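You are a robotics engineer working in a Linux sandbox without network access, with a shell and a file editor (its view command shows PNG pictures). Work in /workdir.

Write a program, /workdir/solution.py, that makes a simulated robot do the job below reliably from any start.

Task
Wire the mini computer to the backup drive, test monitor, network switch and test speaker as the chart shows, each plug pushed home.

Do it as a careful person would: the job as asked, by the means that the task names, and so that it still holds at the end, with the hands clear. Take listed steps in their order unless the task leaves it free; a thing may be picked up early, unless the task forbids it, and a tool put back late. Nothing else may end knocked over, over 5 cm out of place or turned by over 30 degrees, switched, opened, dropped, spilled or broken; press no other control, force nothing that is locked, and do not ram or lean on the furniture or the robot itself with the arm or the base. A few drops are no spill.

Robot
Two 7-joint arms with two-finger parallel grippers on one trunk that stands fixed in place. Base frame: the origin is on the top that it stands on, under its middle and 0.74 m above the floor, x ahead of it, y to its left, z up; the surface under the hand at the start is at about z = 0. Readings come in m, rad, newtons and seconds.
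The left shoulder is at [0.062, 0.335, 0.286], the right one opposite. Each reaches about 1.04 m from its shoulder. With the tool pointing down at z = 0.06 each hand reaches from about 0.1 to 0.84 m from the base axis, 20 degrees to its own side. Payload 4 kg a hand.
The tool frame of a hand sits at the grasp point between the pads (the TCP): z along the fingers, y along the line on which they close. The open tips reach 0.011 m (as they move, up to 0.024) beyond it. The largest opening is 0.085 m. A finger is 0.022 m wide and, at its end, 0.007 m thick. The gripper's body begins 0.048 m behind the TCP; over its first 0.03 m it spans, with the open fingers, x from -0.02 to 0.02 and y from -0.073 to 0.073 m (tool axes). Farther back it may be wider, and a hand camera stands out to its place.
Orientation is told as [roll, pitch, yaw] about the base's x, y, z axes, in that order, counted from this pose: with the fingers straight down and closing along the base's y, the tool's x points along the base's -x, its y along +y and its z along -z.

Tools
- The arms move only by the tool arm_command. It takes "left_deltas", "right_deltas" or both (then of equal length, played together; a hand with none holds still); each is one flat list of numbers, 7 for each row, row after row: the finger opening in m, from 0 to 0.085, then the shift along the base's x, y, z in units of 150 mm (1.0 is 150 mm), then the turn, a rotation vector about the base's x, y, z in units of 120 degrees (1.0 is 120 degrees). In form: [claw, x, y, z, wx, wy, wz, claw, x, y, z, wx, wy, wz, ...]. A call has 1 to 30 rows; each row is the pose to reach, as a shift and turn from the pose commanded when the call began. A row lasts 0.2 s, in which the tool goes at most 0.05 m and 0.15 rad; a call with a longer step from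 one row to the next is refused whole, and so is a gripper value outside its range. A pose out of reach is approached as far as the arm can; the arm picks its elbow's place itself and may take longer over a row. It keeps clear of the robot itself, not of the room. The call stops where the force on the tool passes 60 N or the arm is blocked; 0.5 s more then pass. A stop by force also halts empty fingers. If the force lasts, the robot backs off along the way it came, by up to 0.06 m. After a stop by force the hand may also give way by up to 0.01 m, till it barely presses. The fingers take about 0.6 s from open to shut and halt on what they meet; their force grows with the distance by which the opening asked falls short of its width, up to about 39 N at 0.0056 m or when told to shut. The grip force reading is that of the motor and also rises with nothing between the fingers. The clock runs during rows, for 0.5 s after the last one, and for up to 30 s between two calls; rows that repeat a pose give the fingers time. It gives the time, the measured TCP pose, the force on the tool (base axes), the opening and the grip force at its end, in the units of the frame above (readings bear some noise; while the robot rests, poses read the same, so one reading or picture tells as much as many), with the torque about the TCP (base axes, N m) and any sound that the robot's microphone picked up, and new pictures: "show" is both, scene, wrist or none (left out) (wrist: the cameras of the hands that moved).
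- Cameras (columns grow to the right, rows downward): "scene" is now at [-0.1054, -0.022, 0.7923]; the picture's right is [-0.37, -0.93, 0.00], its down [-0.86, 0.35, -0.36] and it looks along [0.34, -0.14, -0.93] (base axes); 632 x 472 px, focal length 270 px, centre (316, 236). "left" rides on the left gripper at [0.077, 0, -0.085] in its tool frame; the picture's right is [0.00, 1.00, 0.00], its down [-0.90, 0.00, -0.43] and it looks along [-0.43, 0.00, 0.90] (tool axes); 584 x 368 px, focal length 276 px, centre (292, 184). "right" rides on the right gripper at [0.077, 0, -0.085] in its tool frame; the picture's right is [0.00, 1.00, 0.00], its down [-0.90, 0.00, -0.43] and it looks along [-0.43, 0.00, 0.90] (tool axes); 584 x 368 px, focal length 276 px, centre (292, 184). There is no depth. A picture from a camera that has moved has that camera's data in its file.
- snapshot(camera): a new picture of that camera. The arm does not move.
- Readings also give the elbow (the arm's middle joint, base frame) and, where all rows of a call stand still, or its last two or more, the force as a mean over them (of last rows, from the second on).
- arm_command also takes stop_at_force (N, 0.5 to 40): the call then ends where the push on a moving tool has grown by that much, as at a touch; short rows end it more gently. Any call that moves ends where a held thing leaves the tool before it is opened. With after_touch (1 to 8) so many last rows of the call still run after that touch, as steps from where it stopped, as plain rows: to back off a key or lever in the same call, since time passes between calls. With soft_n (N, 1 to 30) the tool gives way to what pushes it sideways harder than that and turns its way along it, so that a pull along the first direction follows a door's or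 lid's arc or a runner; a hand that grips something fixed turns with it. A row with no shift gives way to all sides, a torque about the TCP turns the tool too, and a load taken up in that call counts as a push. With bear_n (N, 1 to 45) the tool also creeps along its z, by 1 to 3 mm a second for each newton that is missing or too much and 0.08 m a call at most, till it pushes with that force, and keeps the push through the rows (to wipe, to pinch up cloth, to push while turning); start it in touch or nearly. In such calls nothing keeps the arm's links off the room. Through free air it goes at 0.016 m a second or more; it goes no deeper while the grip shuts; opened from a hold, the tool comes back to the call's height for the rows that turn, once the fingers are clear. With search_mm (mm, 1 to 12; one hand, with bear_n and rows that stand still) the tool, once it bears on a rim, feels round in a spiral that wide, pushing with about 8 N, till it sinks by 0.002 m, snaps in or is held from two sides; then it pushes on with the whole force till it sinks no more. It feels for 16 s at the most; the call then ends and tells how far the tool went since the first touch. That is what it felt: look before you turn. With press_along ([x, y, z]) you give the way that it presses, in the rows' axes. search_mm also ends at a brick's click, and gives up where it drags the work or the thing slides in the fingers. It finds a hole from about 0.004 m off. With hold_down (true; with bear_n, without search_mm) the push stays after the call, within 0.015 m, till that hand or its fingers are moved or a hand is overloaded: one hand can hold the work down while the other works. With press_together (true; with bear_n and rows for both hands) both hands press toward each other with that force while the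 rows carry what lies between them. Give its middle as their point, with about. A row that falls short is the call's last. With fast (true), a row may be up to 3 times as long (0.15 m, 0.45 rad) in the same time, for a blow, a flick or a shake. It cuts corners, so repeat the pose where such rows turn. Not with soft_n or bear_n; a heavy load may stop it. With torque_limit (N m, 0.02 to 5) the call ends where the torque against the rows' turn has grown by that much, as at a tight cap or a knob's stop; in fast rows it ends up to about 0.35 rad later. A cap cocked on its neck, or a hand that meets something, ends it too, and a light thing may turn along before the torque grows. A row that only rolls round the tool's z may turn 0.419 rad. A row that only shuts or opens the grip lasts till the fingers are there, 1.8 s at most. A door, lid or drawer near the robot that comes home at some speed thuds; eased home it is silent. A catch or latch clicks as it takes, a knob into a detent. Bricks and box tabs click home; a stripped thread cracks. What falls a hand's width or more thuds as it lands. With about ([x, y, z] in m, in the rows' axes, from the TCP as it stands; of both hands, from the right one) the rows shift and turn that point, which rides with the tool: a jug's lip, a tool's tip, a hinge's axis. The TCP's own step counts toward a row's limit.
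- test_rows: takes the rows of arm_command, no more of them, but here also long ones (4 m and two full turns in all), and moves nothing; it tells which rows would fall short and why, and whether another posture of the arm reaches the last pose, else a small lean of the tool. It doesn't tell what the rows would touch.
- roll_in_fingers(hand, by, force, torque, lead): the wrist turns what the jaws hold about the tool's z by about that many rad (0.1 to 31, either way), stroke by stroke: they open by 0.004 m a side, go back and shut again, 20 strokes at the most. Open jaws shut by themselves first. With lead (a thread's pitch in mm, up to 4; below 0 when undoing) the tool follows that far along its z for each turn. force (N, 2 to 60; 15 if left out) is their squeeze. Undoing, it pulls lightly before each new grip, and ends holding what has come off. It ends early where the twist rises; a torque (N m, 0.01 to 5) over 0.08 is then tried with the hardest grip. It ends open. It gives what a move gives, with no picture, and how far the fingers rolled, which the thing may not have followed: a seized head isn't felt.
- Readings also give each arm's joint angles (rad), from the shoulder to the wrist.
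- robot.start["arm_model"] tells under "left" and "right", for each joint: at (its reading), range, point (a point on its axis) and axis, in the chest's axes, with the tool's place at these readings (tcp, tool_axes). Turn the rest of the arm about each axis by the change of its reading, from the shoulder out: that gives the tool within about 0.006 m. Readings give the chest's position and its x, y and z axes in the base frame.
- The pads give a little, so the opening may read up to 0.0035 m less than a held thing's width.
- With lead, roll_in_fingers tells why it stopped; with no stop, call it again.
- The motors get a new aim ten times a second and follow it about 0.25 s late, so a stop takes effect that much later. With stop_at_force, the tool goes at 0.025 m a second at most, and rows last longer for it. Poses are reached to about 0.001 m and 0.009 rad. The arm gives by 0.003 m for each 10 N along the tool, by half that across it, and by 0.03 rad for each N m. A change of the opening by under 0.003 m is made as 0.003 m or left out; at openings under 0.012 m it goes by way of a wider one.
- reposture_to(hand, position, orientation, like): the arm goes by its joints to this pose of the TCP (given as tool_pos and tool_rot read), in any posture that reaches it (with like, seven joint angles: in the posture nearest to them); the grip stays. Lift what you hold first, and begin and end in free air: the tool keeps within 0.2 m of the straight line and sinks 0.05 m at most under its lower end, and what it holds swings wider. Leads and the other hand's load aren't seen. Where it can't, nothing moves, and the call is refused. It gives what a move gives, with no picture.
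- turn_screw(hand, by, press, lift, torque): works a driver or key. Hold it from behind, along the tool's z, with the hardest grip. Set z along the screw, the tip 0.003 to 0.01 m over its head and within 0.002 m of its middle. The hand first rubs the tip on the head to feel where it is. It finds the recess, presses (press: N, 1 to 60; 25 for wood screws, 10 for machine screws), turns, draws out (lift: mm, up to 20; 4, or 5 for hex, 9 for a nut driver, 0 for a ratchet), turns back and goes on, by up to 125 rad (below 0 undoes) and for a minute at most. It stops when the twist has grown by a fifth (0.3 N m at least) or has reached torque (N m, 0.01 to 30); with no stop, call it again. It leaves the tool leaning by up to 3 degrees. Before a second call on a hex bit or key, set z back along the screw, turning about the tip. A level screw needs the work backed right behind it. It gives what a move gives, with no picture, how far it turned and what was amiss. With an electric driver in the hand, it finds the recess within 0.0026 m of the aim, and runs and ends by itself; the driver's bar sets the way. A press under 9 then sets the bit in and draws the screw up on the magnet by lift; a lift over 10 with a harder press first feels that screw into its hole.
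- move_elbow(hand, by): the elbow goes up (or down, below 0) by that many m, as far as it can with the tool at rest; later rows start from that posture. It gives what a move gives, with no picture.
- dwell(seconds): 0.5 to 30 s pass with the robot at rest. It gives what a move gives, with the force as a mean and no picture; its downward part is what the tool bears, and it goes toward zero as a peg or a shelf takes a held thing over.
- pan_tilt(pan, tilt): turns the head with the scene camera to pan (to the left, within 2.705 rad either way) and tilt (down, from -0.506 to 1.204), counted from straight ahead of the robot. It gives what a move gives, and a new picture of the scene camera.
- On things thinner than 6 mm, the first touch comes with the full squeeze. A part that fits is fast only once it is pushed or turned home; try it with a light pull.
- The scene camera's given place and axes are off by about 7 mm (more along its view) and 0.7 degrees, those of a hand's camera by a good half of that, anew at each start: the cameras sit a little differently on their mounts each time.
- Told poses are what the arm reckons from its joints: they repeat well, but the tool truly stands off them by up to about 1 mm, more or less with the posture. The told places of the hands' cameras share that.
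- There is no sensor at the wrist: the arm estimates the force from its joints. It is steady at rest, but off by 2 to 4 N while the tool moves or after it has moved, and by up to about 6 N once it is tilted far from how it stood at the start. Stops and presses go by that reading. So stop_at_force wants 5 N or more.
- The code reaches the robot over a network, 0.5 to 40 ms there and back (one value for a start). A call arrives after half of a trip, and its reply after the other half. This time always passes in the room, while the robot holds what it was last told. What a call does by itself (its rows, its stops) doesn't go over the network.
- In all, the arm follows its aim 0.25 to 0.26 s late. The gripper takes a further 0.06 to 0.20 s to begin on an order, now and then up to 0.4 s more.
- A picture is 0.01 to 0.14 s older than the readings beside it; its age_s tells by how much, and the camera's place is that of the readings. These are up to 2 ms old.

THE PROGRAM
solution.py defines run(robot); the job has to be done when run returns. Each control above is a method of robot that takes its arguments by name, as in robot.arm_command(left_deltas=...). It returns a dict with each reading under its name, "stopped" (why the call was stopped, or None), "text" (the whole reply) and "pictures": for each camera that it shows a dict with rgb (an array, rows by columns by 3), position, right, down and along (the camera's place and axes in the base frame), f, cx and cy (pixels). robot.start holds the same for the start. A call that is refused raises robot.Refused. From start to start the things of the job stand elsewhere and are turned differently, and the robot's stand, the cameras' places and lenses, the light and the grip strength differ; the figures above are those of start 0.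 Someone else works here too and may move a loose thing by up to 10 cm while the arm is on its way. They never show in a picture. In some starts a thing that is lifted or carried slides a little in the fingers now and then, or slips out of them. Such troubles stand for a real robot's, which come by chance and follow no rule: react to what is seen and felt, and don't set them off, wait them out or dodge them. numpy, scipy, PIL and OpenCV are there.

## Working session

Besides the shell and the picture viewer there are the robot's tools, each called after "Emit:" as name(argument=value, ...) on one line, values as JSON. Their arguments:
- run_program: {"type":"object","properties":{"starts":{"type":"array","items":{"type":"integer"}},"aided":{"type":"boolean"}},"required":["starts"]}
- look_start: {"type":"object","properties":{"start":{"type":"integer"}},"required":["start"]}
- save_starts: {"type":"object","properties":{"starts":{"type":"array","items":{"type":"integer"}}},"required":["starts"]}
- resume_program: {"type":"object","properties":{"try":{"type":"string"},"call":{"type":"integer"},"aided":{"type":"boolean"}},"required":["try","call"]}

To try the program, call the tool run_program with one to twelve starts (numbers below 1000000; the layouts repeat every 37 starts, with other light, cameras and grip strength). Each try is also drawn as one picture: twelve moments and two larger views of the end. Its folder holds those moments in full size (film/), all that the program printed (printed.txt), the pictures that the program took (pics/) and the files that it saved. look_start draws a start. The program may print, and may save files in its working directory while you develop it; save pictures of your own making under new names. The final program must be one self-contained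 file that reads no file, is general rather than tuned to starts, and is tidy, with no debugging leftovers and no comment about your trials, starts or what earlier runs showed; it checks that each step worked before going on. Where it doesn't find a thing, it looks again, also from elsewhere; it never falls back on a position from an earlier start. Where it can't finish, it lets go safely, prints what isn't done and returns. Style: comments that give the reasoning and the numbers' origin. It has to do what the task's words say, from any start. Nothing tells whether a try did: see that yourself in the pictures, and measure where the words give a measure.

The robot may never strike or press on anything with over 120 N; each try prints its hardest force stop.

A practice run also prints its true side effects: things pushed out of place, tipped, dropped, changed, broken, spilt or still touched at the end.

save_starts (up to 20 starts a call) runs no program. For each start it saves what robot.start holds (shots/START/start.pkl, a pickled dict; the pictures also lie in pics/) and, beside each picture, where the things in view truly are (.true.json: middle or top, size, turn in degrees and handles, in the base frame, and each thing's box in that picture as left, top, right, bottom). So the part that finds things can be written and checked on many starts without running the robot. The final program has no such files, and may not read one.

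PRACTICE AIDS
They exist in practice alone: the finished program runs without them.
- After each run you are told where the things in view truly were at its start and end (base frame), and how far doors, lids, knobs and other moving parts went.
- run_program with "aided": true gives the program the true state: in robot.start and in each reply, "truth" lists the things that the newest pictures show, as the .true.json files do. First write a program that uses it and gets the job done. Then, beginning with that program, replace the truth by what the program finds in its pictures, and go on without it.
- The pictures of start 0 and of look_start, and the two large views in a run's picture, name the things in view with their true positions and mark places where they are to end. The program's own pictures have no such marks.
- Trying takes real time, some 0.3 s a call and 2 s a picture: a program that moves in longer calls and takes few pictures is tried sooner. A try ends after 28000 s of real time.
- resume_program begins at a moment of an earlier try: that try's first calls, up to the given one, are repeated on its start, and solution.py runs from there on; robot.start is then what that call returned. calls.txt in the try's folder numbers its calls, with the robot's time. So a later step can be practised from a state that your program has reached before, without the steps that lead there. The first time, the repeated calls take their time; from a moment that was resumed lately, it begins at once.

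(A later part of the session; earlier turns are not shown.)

Emit:
run_program(starts=[30,31,32,33,34,35,36])

```text
start 30: the program ran to its end; ended at 1291 s after 575 calls; force stops 0; side effects: none; picture: runs/026_start30/film.png
truly, at the start (base frame, m): white usb lead middle [0.208, 0.023, 0.005]; white plug middle [0.265, -0.051, 0.006], turned -102.0 degrees; white plug middle [0.289, 0.066, 0.006], turned -103.0 degrees; red video lead middle [0.202, 0.08, 0.006]; red plug middle [0.324, -0.053, 0.006], turned -80.0 degrees; red plug middle [0.277, 0.256, 0.006], turned -81.0 degrees; yellow network lead middle [0.247, -0.265, 0.003]; yellow plug middle [0.329, -0.203, 0.007], turned -96.0 degrees; yellow plug middle [0.314, -0.343, 0.007], turned -96.0 degrees; green audio lead middle [0.182, -0.268, 0.003]; green plug middle [0.325, -0.126, 0.006], turned -101.0 degrees; green plug middle [0.258, -0.455, 0.006], turned -101.0 degrees; test speaker middle [0.439, -0.442, 0.075], turned -88.0 degrees; backup drive middle [0.452, 0.076, 0.055], turned -93.0 degrees; network switch middle [0.431, -0.307, 0.031], turned -86.0 degrees; mini computer middle [0.452, -0.1, 0.032], turned -87.0 degrees
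truly, at the end (base frame, m): white usb lead middle [0.315, 0.02, 0.029]; white plug middle [0.386, -0.038, 0.036], turned -91.0 degrees; white plug middle [0.388, 0.075, 0.036], turned -90.0 degrees; red video lead middle [0.295, 0.076, 0.024]; red plug middle [0.384, -0.077, 0.036], turned -93.0 degrees; red plug middle [0.388, 0.235, 0.036], turned -90.0 degrees; yellow network lead middle [0.314, -0.262, 0.031]; yellow plug middle [0.38, -0.187, 0.036], turned -92.0 degrees; yellow plug middle [0.39, -0.338, 0.036], turned -90.0 degrees; green audio lead middle [0.283, -0.264, 0.014]; green plug middle [0.384, -0.117, 0.036], turned -93.0 degrees; green plug middle [0.39, -0.442, 0.036], turned -92.0 degrees; security module middle [0.232, -0.809, 0.019], turned -90.0 degrees; network card middle [0.267, -0.747, 0.04], turned -90.0 degrees; flash module middle [0.28, -0.809, 0.024], turned -90.0 degrees; coin cell middle [0.28, -0.859, 0.014], turned -90.0 degrees
Setback: the right arm was stopped on its way
Setback: the plug has tipped in the fingers
All plugs are home.

start 31: the program ran to its end; ended at 1075 s after 488 calls; force stops 0; side effects: none; picture: runs/026_start31/film.png
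truly, at the start (base frame, m): white usb lead middle [0.251, 0.127, 0.003]; white plug middle [0.324, 0.07, 0.006], turned -87.0 degrees; white plug middle [0.319, 0.19, 0.006], turned -87.0 degrees; red video lead middle [0.153, 0.063, 0.004]; red plug middle [0.263, -0.074, 0.006], turned -76.0 degrees; red plug middle [0.251, 0.246, 0.006], turned -75.0 degrees; yellow network lead middle [0.258, -0.21, 0.003]; yellow plug middle [0.344, -0.153, 0.007], turned -100.0 degrees; yellow plug middle [0.32, -0.291, 0.007], turned -99.0 degrees; green audio lead middle [0.16, -0.199, 0.003]; green plug middle [0.259, -0.022, 0.006], turned -85.0 degrees; green plug middle [0.285, -0.357, 0.006], turned -85.0 degrees; backup drive middle [0.458, 0.181, 0.055], turned -90.0 degrees; test speaker middle [0.43, -0.354, 0.075], turned -89.0 degrees; network switch middle [0.449, -0.2, 0.031], turned -92.0 degrees; mini computer middle [0.427, 0.003, 0.032], turned -91.0 degrees
truly, at the end (base frame, m): white usb lead middle [0.317, 0.123, 0.032]; white plug middle [0.388, 0.065, 0.036], turned -90.0 degrees; white plug middle [0.388, 0.182, 0.036], turned -90.0 degrees; red video lead middle [0.284, 0.187, 0.015]; red plug middle [0.388, 0.025, 0.036], turned -90.0 degrees; red plug middle [0.388, 0.349, 0.036], turned -90.0 degrees; yellow network lead middle [0.314, -0.151, 0.029]; yellow plug middle [0.39, -0.085, 0.036], turned -90.0 degrees; yellow plug middle [0.39, -0.217, 0.036], turned -90.0 degrees; green audio lead middle [0.281, -0.185, 0.013]; green plug middle [0.391, -0.015, 0.036], turned -90.0 degrees; green plug middle [0.391, -0.356, 0.036], turned -90.0 degrees; security module middle [0.232, -0.709, 0.019], turned -90.0 degrees; coin cell middle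 [0.28, -0.759, 0.014], turned -90.0 degrees; flash module middle [0.28, -0.709, 0.024], turned -90.0 degrees
All plugs are home.

start 32: the program ran to its end; ended at 977 s after 469 calls; force stops 0; side effects: none; picture: runs/026_start32/film.png
truly, at the start (base frame, m): white usb lead middle [0.235, 0.113, 0.003]; white plug middle [0.326, 0.092, 0.006], turned -63.0 degrees; white plug middle [0.272, 0.199, 0.006], turned -63.0 degrees; red video lead middle [0.186, 0.126, 0.003]; red plug middle [0.344, 0.02, 0.006], turned -69.0 degrees; red plug middle [0.23, 0.312, 0.006], turned -69.0 degrees; yellow network lead middle [0.175, -0.14, 0.003]; yellow plug middle [0.251, -0.071, 0.007], turned -91.0 degrees; yellow plug middle [0.249, -0.211, 0.007], turned -91.0 degrees; green audio lead middle [0.165, -0.212, 0.003]; green plug middle [0.248, -0.028, 0.006], turned -81.0 degrees; green plug middle [0.304, -0.359, 0.006], turned -80.0 degrees; backup drive middle [0.457, 0.187, 0.055], turned -92.0 degrees; network switch middle [0.439, -0.195, 0.031], turned -85.0 degrees; test monitor middle [0.458, 0.341, 0.101], turned -90.0 degrees; test speaker middle [0.452, -0.352, 0.075], turned -93.0 degrees
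truly, at the end (base frame, m): white usb lead middle [0.317, 0.129, 0.031]; white plug middle [0.388, 0.071, 0.036], turned -90.0 degrees; white plug middle [0.388, 0.187, 0.036], turned -90.0 degrees; red video lead middle [0.28, 0.185, 0.015]; red plug middle [0.388, 0.031, 0.036], turned -90.0 degrees; red plug middle [0.388, 0.341, 0.036], turned -90.0 degrees; yellow network lead middle [0.315, -0.146, 0.03]; yellow plug middle [0.39, -0.079, 0.036], turned -90.0 degrees; yellow plug middle [0.39, -0.213, 0.036], turned -90.0 degrees; green audio lead middle [0.282, -0.181, 0.014]; green plug middle [0.391, -0.009, 0.036], turned -90.0 degrees; green plug middle [0.391, -0.353, 0.036], turned -90.0 degrees; security module middle [0.232, -0.709, 0.019], turned -90.0 degrees; coin cell middle [0.28, -0.759, 0.014], turned -90.0 degrees; flash module middle [0.28, -0.709, 0.024], turned -90.0 degrees
All plugs are home.

start 33: the program ran to its end; ended at 890 s after 431 calls; force stops 0; side effects: none; picture: runs/026_start33/film.png
truly, at the start (base frame, m): white usb lead middle [0.206, 0.11, 0.003]; white plug middle [0.282, 0.057, 0.006], turned -85.0 degrees; white plug middle [0.272, 0.176, 0.006], turned -85.0 degrees; red video lead middle [0.155, 0.115, 0.003]; red plug middle [0.261, -0.043, 0.006], turned -91.0 degrees; red plug middle [0.266, 0.269, 0.006], turned -91.0 degrees; yellow network lead middle [0.211, -0.127, 0.003]; yellow plug middle [0.303, -0.083, 0.007], turned -108.0 degrees; yellow plug middle [0.261, -0.216, 0.007], turned -107.0 degrees; green audio lead middle [0.204, -0.235, 0.005]; green plug middle [0.328, -0.047, 0.006], turned -90.0 degrees; green plug middle [0.329, -0.383, 0.006], turned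 -90.0 degrees; backup drive middle [0.457, 0.173, 0.055], turned -91.0 degrees; test speaker middle [0.44, -0.365, 0.075], turned -90.0 degrees; network switch middle [0.442, -0.225, 0.031], turned -88.0 degrees; test monitor middle [0.458, 0.334, 0.101], turned -90.0 degrees
truly, at the end (base frame, m): white usb lead middle [0.317, 0.114, 0.031]; white plug middle [0.388, 0.054, 0.036], turned -90.0 degrees; white plug middle [0.388, 0.173, 0.036], turned -90.0 degrees; red video lead middle [0.283, 0.174, 0.014]; red plug middle [0.388, 0.014, 0.036], turned -90.0 degrees; red plug middle [0.388, 0.335, 0.036], turned -90.0 degrees; yellow network lead middle [0.317, -0.169, 0.031]; yellow plug middle [0.39, -0.096, 0.036], turned -90.0 degrees; yellow plug middle [0.391, -0.241, 0.036], turned -90.0 degrees; green audio lead middle [0.268, -0.213, 0.017]; green plug middle [0.391, -0.368, 0.036], turned -91.0 degrees; security module middle [0.232, -0.709, 0.019], turned -90.0 degrees; coin cell middle [0.28, -0.759, 0.014], turned -90.0 degrees; flash module middle [0.28, -0.709, 0.024], turned -90.0 degrees
All plugs are home.

start 34: the program ran to its end; ended at 983 s after 451 calls; force stops 0; side effects: none; picture: runs/026_start34/film.png
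truly, at the start (base frame, m): white usb lead middle [0.221, -0.014, 0.003]; white plug middle [0.256, -0.1, 0.006], turned -118.0 degrees; white plug middle [0.312, 0.006, 0.006], turned -118.0 degrees; red video lead middle [0.204, 0.068, 0.004]; red plug middle [0.326, -0.093, 0.006], turned -90.0 degrees; red plug middle [0.327, 0.22, 0.006], turned -90.0 degrees; yellow network lead middle [0.238, -0.287, 0.003]; yellow plug middle [0.319, -0.223, 0.007], turned -95.0 degrees; yellow plug middle [0.308, -0.363, 0.007], turned -94.0 degrees; green audio lead middle [0.208, -0.367, 0.003]; green plug middle [0.308, -0.192, 0.006], turned -86.0 degrees; green plug middle [0.332, -0.527, 0.006], turned -86.0 degrees; test speaker middle [0.444, -0.5, 0.075], turned -90.0 degrees; backup drive middle [0.458, 0.031, 0.055], turned -90.0 degrees; mini computer middle [0.443, -0.144, 0.032], turned -90.0 degrees; wiring chart middle [0.673, -0.217, 0.133], turned -88.0 degrees
truly, at the end (base frame, m): white usb lead middle [0.317, -0.026, 0.031]; white plug middle [0.388, -0.084, 0.036], turned -90.0 degrees; white plug middle [0.388, 0.031, 0.036], turned -90.0 degrees; red video lead middle [0.266, 0.034, 0.017]; red plug middle [0.388, -0.124, 0.036], turned -90.0 degrees; red plug middle [0.388, 0.185, 0.036], turned -90.0 degrees; yellow network lead middle [0.316, -0.302, 0.03]; yellow plug middle [0.39, -0.233, 0.036], turned -91.0 degrees; yellow plug middle [0.391, -0.372, 0.036], turned -90.0 degrees; green audio lead middle [0.28, -0.332, 0.014]; green plug middle [0.391, -0.163, 0.036], turned -90.0 degrees; green plug middle [0.391, -0.501, 0.036], turned -90.0 degrees; network card middle [0.267, -0.797, 0.04], turned -90.0 degrees; security module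 middle [0.232, -0.859, 0.019], turned -90.0 degrees; flash module middle [0.28, -0.859, 0.024], turned -90.0 degrees; coin cell middle [0.28, -0.909, 0.014], turned -90.0 degrees
All plugs are home.

start 35: the program ran to its end; ended at 986 s after 460 calls; force stops 0; side effects: none; picture: runs/026_start35/film.png
truly, at the start (base frame, m): white usb lead middle [0.223, 0.159, 0.003]; white plug middle [0.278, 0.084, 0.006], turned -103.0 degrees; white plug middle [0.306, 0.201, 0.006], turned -103.0 degrees; red video lead middle [0.194, 0.162, 0.003]; red plug middle [0.343, 0.042, 0.006], turned -74.0 degrees; red plug middle [0.255, 0.343, 0.006], turned -74.0 degrees; yellow network lead middle [0.26, -0.133, 0.003]; yellow plug middle [0.324, -0.053, 0.007], turned -82.0 degrees; yellow plug middle [0.344, -0.192, 0.007], turned -82.0 degrees; green audio lead middle [0.169, -0.203, 0.003]; green plug middle [0.259, -0.022, 0.006], turned -83.0 degrees; green plug middle [0.302, -0.355, 0.006], turned -83.0 degrees; backup drive middle [0.448, 0.181, 0.055], turned -90.0 degrees; test speaker middle [0.456, -0.353, 0.075], turned -94.0 degrees; network switch middle [0.454, -0.205, 0.031], turned -92.0 degrees; test monitor middle [0.458, 0.334, 0.101], turned -90.0 degrees
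truly, at the end (base frame, m): white usb lead middle [0.318, 0.121, 0.031]; white plug middle [0.388, 0.061, 0.036], turned -90.0 degrees; white plug middle [0.388, 0.182, 0.036], turned -90.0 degrees; red video lead middle [0.281, 0.178, 0.015]; red plug middle [0.388, 0.021, 0.036], turned -90.0 degrees; red plug middle [0.388, 0.335, 0.036], turned -90.0 degrees; yellow network lead middle [0.315, -0.155, 0.03]; yellow plug middle [0.39, -0.089, 0.036], turned -91.0 degrees; yellow plug middle [0.391, -0.222, 0.036], turned -90.0 degrees; green audio lead middle [0.279, -0.186, 0.014]; green plug middle [0.391, -0.019, 0.036], turned -90.0 degrees; green plug middle [0.391, -0.354, 0.036], turned -90.0 degrees; security module middle [0.232, -0.709, 0.019], turned -90.0 degrees; coin cell middle [0.28, -0.759, 0.014], turned -90.0 degrees; flash module middle [0.28, -0.709, 0.024], turned -90.0 degrees
All plugs are home.

start 36: the program ran to its end; ended at 1098 s after 504 calls; force stops 0; side effects: none; picture: runs/026_start36/film.png
truly, at the start (base frame, m): white usb lead middle [0.207, 0.134, 0.003]; white plug middle [0.273, 0.069, 0.006], turned -94.0 degrees; white plug middle [0.282, 0.189, 0.006], turned -94.0 degrees; red video lead middle [0.186, 0.195, 0.003]; red plug middle [0.286, 0.032, 0.006], turned -93.0 degrees; red plug middle [0.304, 0.344, 0.006], turned -93.0 degrees; yellow network lead middle [0.206, -0.123, 0.003]; yellow plug middle [0.3, -0.083, 0.007], turned -110.0 degrees; yellow plug middle [0.252, -0.215, 0.007], turned -110.0 degrees; green audio lead middle [0.151, -0.185, 0.003]; green plug middle [0.267, -0.02, 0.006], turned -91.0 degrees; green plug middle [0.259, -0.356, 0.006], turned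 -91.0 degrees; backup drive middle [0.453, 0.181, 0.055], turned -94.0 degrees; test speaker middle [0.431, -0.358, 0.075], turned -96.0 degrees; network switch middle [0.448, -0.217, 0.031], turned -88.0 degrees; mini computer middle [0.442, -0.002, 0.032], turned -91.0 degrees
truly, at the end (base frame, m): white usb lead middle [0.318, 0.12, 0.032]; white plug middle [0.388, 0.06, 0.036], turned -90.0 degrees; white plug middle [0.388, 0.18, 0.036], turned -90.0 degrees; red video lead middle [0.285, 0.183, 0.014]; red plug middle [0.388, 0.02, 0.036], turned -90.0 degrees; red plug middle [0.388, 0.347, 0.036], turned -90.0 degrees; yellow network lead middle [0.316, -0.162, 0.03]; yellow plug middle [0.39, -0.091, 0.036], turned -90.0 degrees; yellow plug middle [0.391, -0.234, 0.036], turned -90.0 degrees; green audio lead middle [0.282, -0.191, 0.014]; green plug middle [0.391, -0.02, 0.036], turned -90.0 degrees; green plug middle [0.391, -0.363, 0.036], turned -90.0 degrees; security module middle [0.232, -0.709, 0.019], turned -90.0 degrees; coin cell middle [0.28, -0.759, 0.014], turned -90.0 degrees; flash module middle [0.28, -0.709, 0.024], turned -90.0 degrees
Setback: the plug has tipped in the fingers
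All plugs are home.
```

View /workdir/runs/026_start30/film.png

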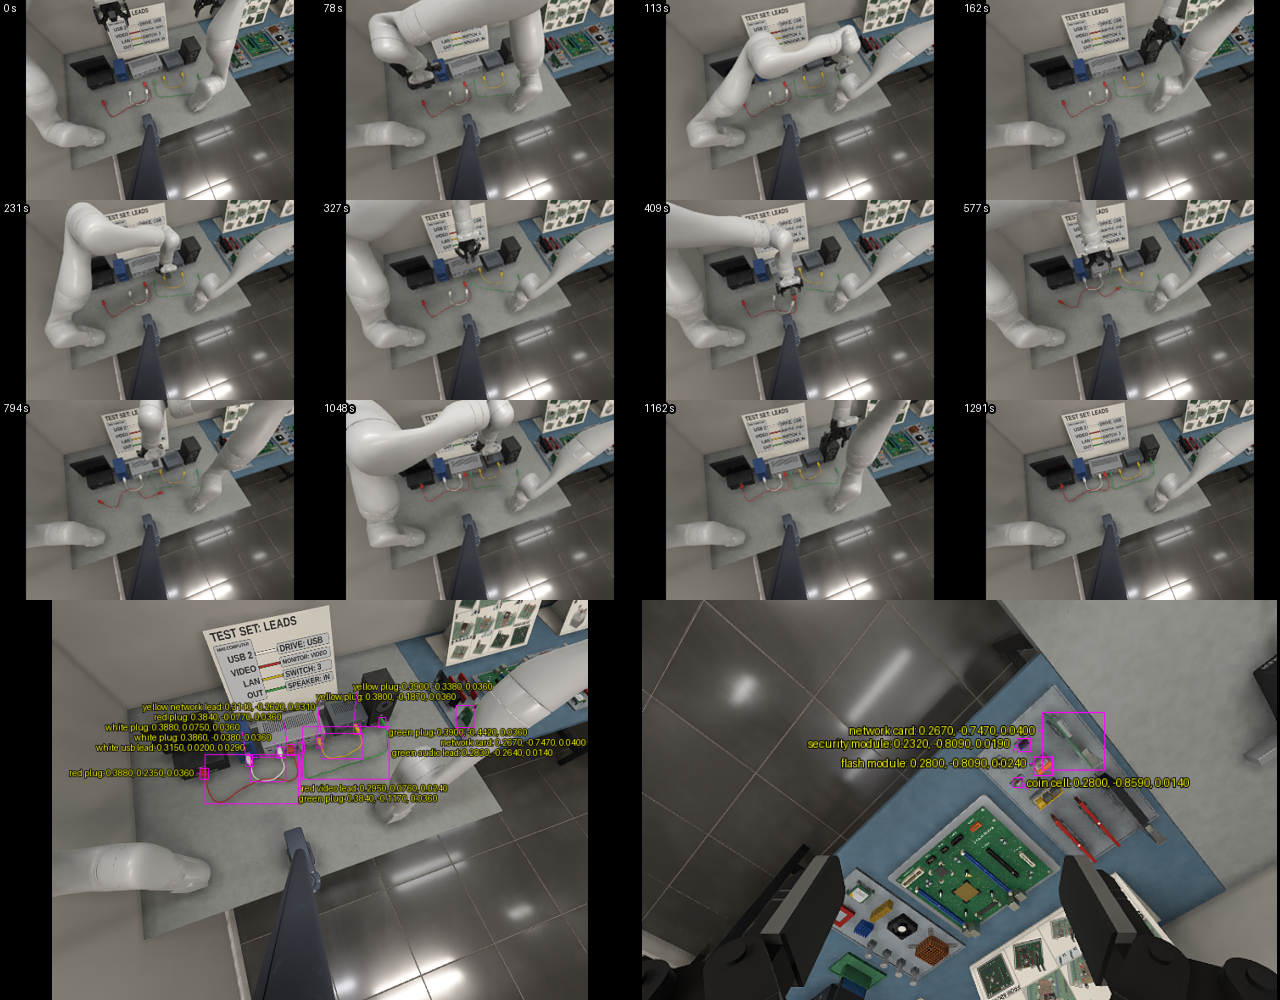

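View /workdir/runs/026_start33/film.png

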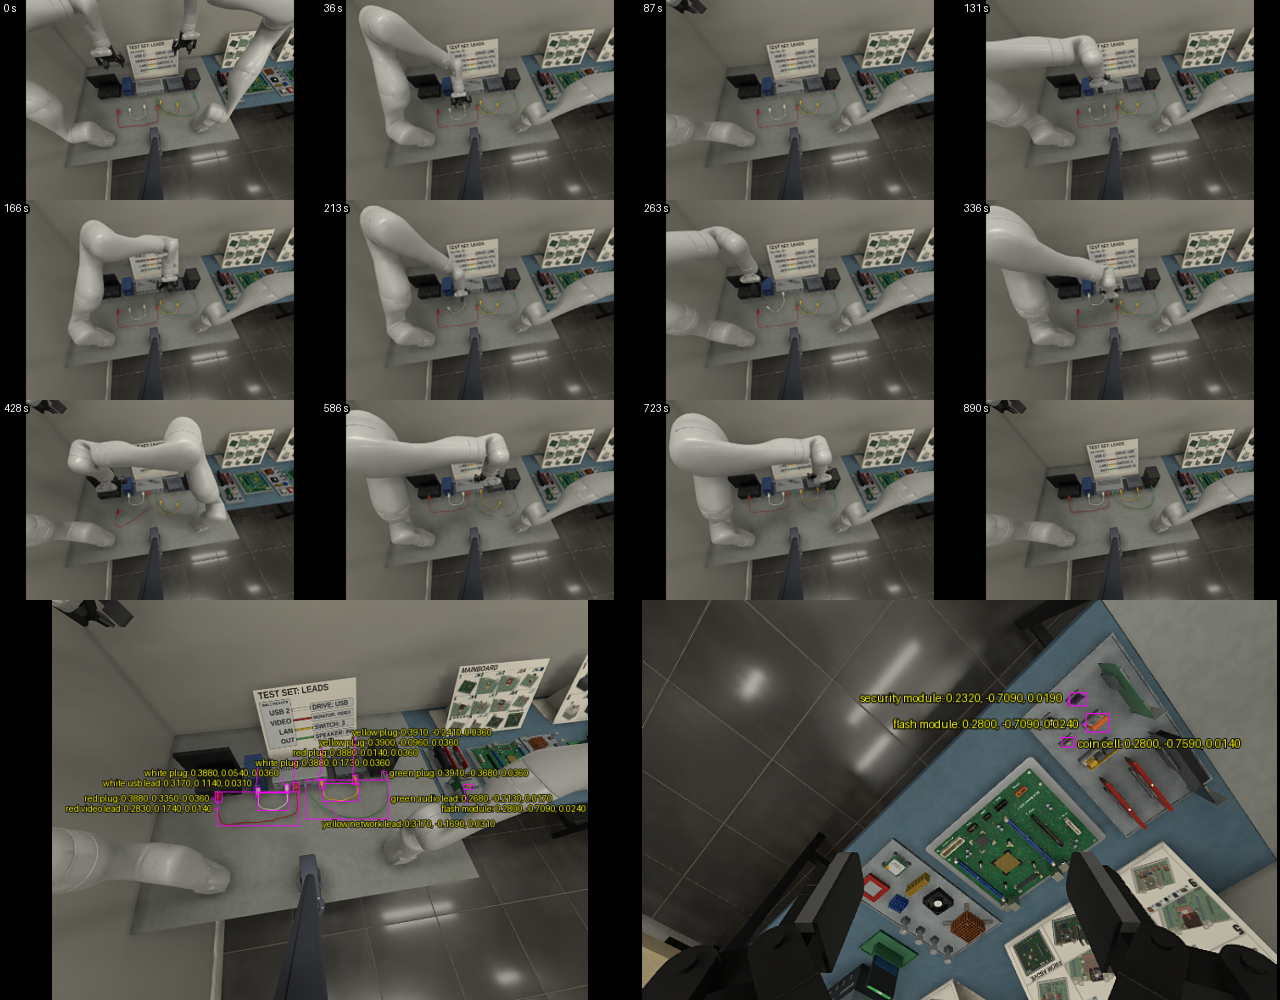

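```bash
cd /workdir; cmp solution.py solution_025.py && echo same; for k in 30 33 36; do echo == $k; cat runs/026_start$k/printed.txt; ls runs/026_start$k/pics/*.png | xargs -n1 basename | tr '\n' ' '; echo; ls runs/026_start$k/film; done; sed -n 200,295p solution.py
```

```text
same
== 30
Setback: the right arm was stopped on its way
Setback: the plug has tipped in the fingers
All plugs are home.
000_left.png 000_right.png 000_scene.png 005_right.png 007_right.png 013_left.png 015_left.png 021_right.png 026_right.png 033_left.png 039_left.png 044_left.png 048_left.png 053_left.png 062_left.png 068_right.png 074_left.png 078_left.png 083_left.png 088_left.png 092_left.png 097_left.png 102_left.png 106_left.png 111_left.png 132_left.png 136_left.png 141_left.png 145_left.png 150_left.png 154_left.png 177_left.png 181_left.png 185_left.png 190_left.png 203_left.png 208_left.png 212_left.png 216_left.png 221_left.png 225_left.png 245_left.png 250_left.png 257_left.png 261_left.png 269_left.png 273_left.png 277_left.png 282_left.png 286_left.png 304_left.png 308_left.png 314_right.png 327_right.png 333_left.png 345_right.png 350_right.png 362_right.png 366_right.png 377_right.png 382_right.png 394_right.png 398_right.png 402_right.png 406_right.png 410_right.png 430_right.png 434_right.png 441_right.png 446_right.png 450_right.png 454_right.png 473_left.png 477_left.png 484_left.png 488_left.png 496_left.png 500_left.png 504_left.png 508_left.png 529_left.png 534_right.png 541_right.png 545_right.png 550_right.png 557_right.png 560_right.png 568_right.png 573_right.png 577_right.png 584_right.png 587_right.png 608_right.png 612_right.png 616_right.png 621_left.png 625_left.png 
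00_0s.png
01_78s.png
02_113s.png
03_162s.png
04_231s.png
05_327s.png
06_409s.png
07_577s.png
08_794s.png
09_1048s.png
10_1162s.png
11_1291s.png
== 33
All plugs are home.
000_left.png 000_right.png 000_scene.png 005_right.png 006_right.png 013_left.png 015_left.png 021_right.png 026_right.png 034_left.png 039_left.png 043_left.png 048_left.png 057_left.png 062_left.png 067_left.png 071_left.png 076_left.png 081_left.png 085_left.png 090_left.png 095_left.png 099_left.png 104_left.png 124_left.png 128_left.png 133_left.png 138_left.png 146_left.png 150_left.png 155_left.png 159_left.png 181_left.png 185_left.png 189_left.png 194_left.png 198_left.png 206_left.png 210_left.png 229_left.png 233_left.png 239_right.png 243_right.png 251_right.png 255_right.png 259_right.png 264_right.png 283_right.png 287_right.png 291_right.png 296_right.png 300_right.png 304_right.png 326_left.png 330_left.png 337_left.png 342_left.png 346_left.png 350_left.png 371_left.png 375_left.png 379_left.png 384_left.png 406_left.png 411_left.png 418_left.png 422_left.png 428_right.png 435_right.png 438_right.png 458_right.png 462_right.png 467_right.png 472_left.png 476_left.png 
00_0s.png
01_36s.png
02_87s.png
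03_131s.png
04_166s.png
05_213s.png
06_263s.png
07_336s.png
08_428s.png
09_586s.png
10_723s.png
11_890s.png
== 36
Setback: the plug has tipped in the fingers
All plugs are home.
000_left.png 000_right.png 000_scene.png 005_right.png 006_right.png 013_left.png 015_left.png 021_right.png 026_right.png 033_left.png 039_left.png 043_left.png 048_left.png 057_left.png 062_left.png 067_left.png 072_left.png 076_left.png 081_left.png 086_left.png 090_left.png 095_left.png 100_left.png 105_left.png 126_left.png 130_left.png 135_left.png 139_left.png 144_left.png 148_left.png 170_left.png 174_left.png 178_left.png 183_left.png 187_left.png 192_left.png 213_right.png 217_right.png 225_right.png 229_right.png 237_right.png 241_right.png 246_right.png 250_right.png 270_right.png 274_right.png 282_right.png 286_right.png 294_right.png 298_right.png 303_right.png 307_right.png 330_left.png 335_left.png 342_left.png 346_left.png 354_left.png 358_left.png 362_left.png 367_left.png 387_left.png 392_left.png 396_left.png 400_left.png 423_left.png 427_left.png 434_left.png 439_left.png 446_left.png 450_left.png 456_right.png 469_left.png 473_left.png 477_left.png 481_left.png 490_left.png 494_left.png 498_left.png 505_left.png 509_left.png 534_left.png 538_left.png 544_right.png 549_left.png 553_left.png 
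00_0s.png
01_66s.png
02_101s.png
03_148s.png
04_183s.png
05_256s.png
06_328s.png
07_459s.png
08_569s.png
09_780s.png
10_944s.png
11_1098s.png
        (x0, x1), np.linspace(-y, y, 5), np.linspace(z0, z1, int((z0 - z1) / 0.012) + 2))])


class Hand:
    """One arm, with its readings and the pose that it was last told."""

    def __init__(self, robot, side):
        self.robot, self.side = robot, side
        self.mount = None    # the camera in the tool frame, once it has been measured
        self._read(robot.start)
        self.told, self.told_opening = self.at, OPEN

    def _read(self, reply):
        self.reply = reply
        self.at = np.eye(4)
        self.at[:3, :3] = Rotation.from_euler("xyz", reply[self.side + "_tool_rot"]).as_matrix() @ DOWN[:3, :3]
        self.at[:3, 3] = reply[self.side + "_tool_pos"]
        self.force = np.array(reply[self.side + "_ft_force"])
        self.opening = reply[self.side + "_opening"]
        self.joints = np.array(reply[self.side + "_joint angles"])

    def _rows(self, way):
        return {self.side + "_deltas": [float(value) for tool in way for value in (
            self.told_opening, *(tool[:3, 3] - self.told[:3, 3]) / 0.15,
            *turn_between(self.told, tool) / np.radians(120))]}

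    def move(self, *stops, opening=None, step=0.04, rest=0, look=False, **guard):
        """Goes straight through the stops and rests for some rows; tells whether it arrived."""
        if opening is not None:
            self.told_opening = min(opening, OPEN)
        stops = [self.told, *stops]
        way = through(stops, step)[1:] + stops[-1:] * rest
        for done in range(0, len(way), 30):
            part = way[done:done + 30]
            show = {"show": "wrist"} if look and done + 30 >= len(way) else {}
            self._read(self.robot.arm_command(**self._rows(part), **show, **guard))
            if self.reply["stopped"] or "out of reach" in self.reply["text"]:
                self.told = self.at    # the robot, too, goes on from where it got
                return False
            self.told = part[-1]
        return True

    def go(self, *stops, **options):
        if not self.move(*stops, **options):
            raise Setback(f"the {self.side} arm was stopped on its way")

    def reposture(self, tool, joints):
        """Goes to a pose in free air, in the posture nearest to these joint angles."""
        ahead = pose(0.45, 0.2 * MIRROR[self.side], 0.35) @ DOWN      # a way round the arm's own base
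        for stops in ([tool], [ahead, tool]):
            with contextlib.suppress(self.robot.Refused):
                for stop in stops:
                    angles = Rotation.from_matrix((stop @ DOWN)[:3, :3]).as_euler("xyz")
                    self._read(self.robot.reposture_to(hand=self.side, position=stop[:3, 3].tolist(),
                                                       orientation=angles.tolist(), like=joints.tolist()))
                    self.told = self.at if self.reply["stopped"] else stop
                return
        self.go(tool)       # in the present posture, then


# ------------------------------------------------------ the things of the job
# Sizes as measured in close pictures of the hand cameras.
# A lead is stiff and keeps the shape of a U, whose bottom lies a depth behind the bodies' fronts.
# Its tint is the mix of red, green and blue that sets it off from grey.
Lead = collections.namedtuple("Lead", "width height tip tip_width tip_height depth tint")
LEADS = {"white": Lead(0.017, 0.011, 0.009, 0.012, 0.0045, 0.1, (0.6, 0.6, 0.6)),
         "red": Lead(0.021, 0.012, 0.009, 0.014, 0.0045, 0.14, (1, -0.5, -0.5)),
         "yellow": Lead(0.014, 0.013, 0.013, 0.0117, 0.008, 0.1, (0.5, 0.5, -1)),
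         "green": Lead(0.011, 0.011, 0.014, 0.0035, 0.0035, 0.14, (-0.5, 1, -0.5))}
BODY = 0.030            # length of every plug's body
CABLE = 0.004           # thickness of every cable
SOCKET_HEIGHT, LABEL_HEIGHT, NAME_HEIGHT = 0.036, 0.052, 0.011

# A socket: its lead, its place to the left of the front's middle, its label's type size.
Socket = collections.namedtuple("Socket", "lead left type_size")
# A device: the name on its front with its type size, +1 for light print and -1 for dark,
# its sockets by label, and its solid parts as (front, back, width, top).
Device = collections.namedtuple("Device", "name type_size ink sockets boxes")
DEVICES = {
    "computer": Device("MINI COMPUTER", 0.0107, -1, {
        "USB 1": Socket("white", 0.094, 0.0091), "USB 2": Socket("white", 0.062, 0.0091),
        "VIDEO": Socket("red", 0.022, 0.0086), "OUT": Socket("green", -0.018, 0.0108),
        "MIC": Socket("green", -0.050, 0.0108), "LAN": Socket("yellow", -0.088, 0.0108)},
        [(0, 0.12, 0.232, 0.064)]),
    "drive": Device("BACKUP DRIVE", 0.0077, 1, {"USB": Socket("white", 0, 0.0108)},
                    [(0, 0.12, 0.072, 0.11)]),
    "monitor": Device("TEST MONITOR", 0.0108, 1, {"VIDEO": Socket("red", 0, 0.0086)},
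                      [(0, 0.12, 0.164, 0.062), (0.07, 0.12, 0.2, 0.202)]),
    "switch": Device("NETWORK SWITCH", 0.0093, 1, {
        str(n + 1): Socket("yellow", 0.048 - 0.032 * n, 0.0108) for n in range(4)},
        [(0, 0.12, 0.132, 0.062)]),
    "speaker": Device("TEST SPEAKER", 0.0102, 1, {"IN": Socket("green", 0, 0.0108)},
                      [(0, 0.12, 0.092, 0.15)])}


class End(collections.namedtuple("End", "device label")):
```

```bash
cd /workdir; cat > /tmp/sheet.py <<'E'
import sys,glob,os,cv2,numpy as np
out=sys.argv[1]; files=sys.argv[3:]; cols=int(sys.argv[2])
ims=[]
for f in files:
    im=cv2.imread(f); im=cv2.resize(im,(584,368)); cv2.putText(im,f.replace('runs/','').replace('/pics',''),(4,16),0,0.5,(0,255,255),1); ims.append(im)
while len(ims)%cols: ims.append(np.zeros_like(ims[0]))
cv2.imwrite(out,np.vstack([np.hstack(ims[i:i+cols]) for i in range(0,len(ims),cols)]))
E
P=runs/026_start30/pics; python3 /tmp/sheet.py /tmp/s30.png 3 $P/{529_left,534_right,541_right,545_right,550_right,557_right,560_right,568_right,573_right,577_right,584_right,587_right}.png
python3 /tmp/sheet.py /tmp/s30b.png 3 $P/{608_right,612_right,616_right,621_left,625_left}.png runs/026_start33/pics/{458_right,462_right,467_right,472_left,476_left}.png
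sed -n '440,575p' runs/026_start30/calls.txt | cut -c1-120 | tr '\n' ';'
```

```text
440 979.2 s arm_command;441 981.8 s arm_command;442 986.1 s arm_command;443 990.0 s arm_command;444 990.9 s arm_command;445 993.2 s arm_command;446 994.3 s reposture_to;447 996.6 s arm_command;448 998.7 s arm_command;449 1001.6 s arm_command;450 1004.3 s reposture_to;451 1005.9 s arm_command;452 1007.0 s arm_command;453 1009.5 s arm_command;454 1012.1 s reposture_to;455 1014.5 s arm_command;456 1019.1 s arm_command;457 1021.0 s arm_command;458 1022.9 s arm_command;459 1024.6 s arm_command;460 1032.1 s arm_command;461 1033.2 s arm_command;462 1033.9 s arm_command;463 1034.6 s arm_command;464 1035.4 s arm_command;465 1036.1 s arm_command;466 1036.8 s arm_command;467 1037.6 s arm_command;468 1038.3 s arm_command;469 1039.0 s arm_command;470 1039.8 s arm_command;471 1040.5 s arm_command;472 1041.2 s arm_command;473 1042.0 s arm_command;474 1042.7 s arm_command;475 1043.9 s arm_command;476 1045.2 s arm_command;477 1047.5 s arm_command;478 1049.0 s reposture_to;479 1050.8 s arm_command;480 1053.1 s arm_command;481 1055.4 s arm_command;482 1058.7 s reposture_to;483 1063.3 s reposture_to;484 1065.4 s arm_command;485 1068.8 s arm_command;486 1073.0 s arm_command;487 1076.1 s arm_command;488 1076.8 s arm_command;489 1079.2 s arm_command;490 1080.6 s reposture_to;491 1082.7 s arm_command;492 1085.7 s arm_command;493 1087.5 s arm_command;494 1092.3 s reposture_to;495 1093.8 s arm_command;496 1094.9 s arm_command;497 1099.4 s arm_command;498 1102.1 s reposture_to;499 1103.7 s arm_command;500 1107.7 s arm_command;501 1109.5 s arm_command;502 1111.4 s arm_command;503 1113.2 s arm_command;504 1118.3 s arm_command;505 1121.6 s arm_command;506 1123.1 s arm_command;507 1125.3 s arm_command;508 1126.2 s arm_command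;509 1127.8 s arm_command;510 1135.6 s arm_command;511 1139.9 s arm_command;512 1143.2 s arm_command;513 1144.4 s arm_command;514 1145.7 s arm_command;515 1148.5 s arm_command;516 1150.4 s reposture_to;517 1152.5 s arm_command;518 1155.5 s arm_command;519 1157.6 s arm_command;520 1162.3 s reposture_to;521 1163.7 s arm_command;522 1164.8 s arm_command;523 1171.7 s arm_command;524 1177.6 s reposture_to;525 1178.9 s arm_command;526 1182.8 s arm_command;527 1184.6 s arm_command;528 1186.5 s arm_command;529 1188.1 s arm_command;530 1193.4 s arm_command;531 1196.7 s arm_command;532 1198.0 s arm_command;533 1199.8 s arm_command;534 1200.7 s arm_command;535 1202.5 s arm_command;536 1209.5 s arm_command;537 1210.7 s arm_command;538 1211.4 s arm_command;539 1212.1 s arm_command;540 1213.0 s arm_command;541 1213.7 s arm_command;542 1214.4 s arm_command;543 1215.2 s arm_command;544 1215.9 s arm_command;545 1216.6 s arm_command;546 1217.4 s arm_command;547 1218.1 s arm_command;548 1218.8 s arm_command;549 1219.6 s arm_command;550 1220.3 s arm_command;551 1221.4 s arm_command;552 1222.8 s arm_command;553 1224.7 s arm_command;554 1237.9 s reposture_to;555 1239.1 s arm_command;556 1241.2 s arm_command;557 1243.5 s arm_command;558 1245.8 s reposture_to;559 1247.1 s arm_command;560 1249.2 s arm_command;561 1251.1 s arm_command;562 1252.6 s reposture_to;563 1254.0 s arm_command;564 1256.1 s arm_command;565 1258.3 s arm_command;566 1271.1 s reposture_to;567 1274.5 s reposture_to;568 1276.0 s arm_command;569 1278.2 s arm_command;570 1280.2 s arm_command;571 1281.8 s reposture_to;572 1283.5 s arm_command;573 1285.8 s arm_command;574 1288.0 s arm_command;575 1291.2 s reposture_to;
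```

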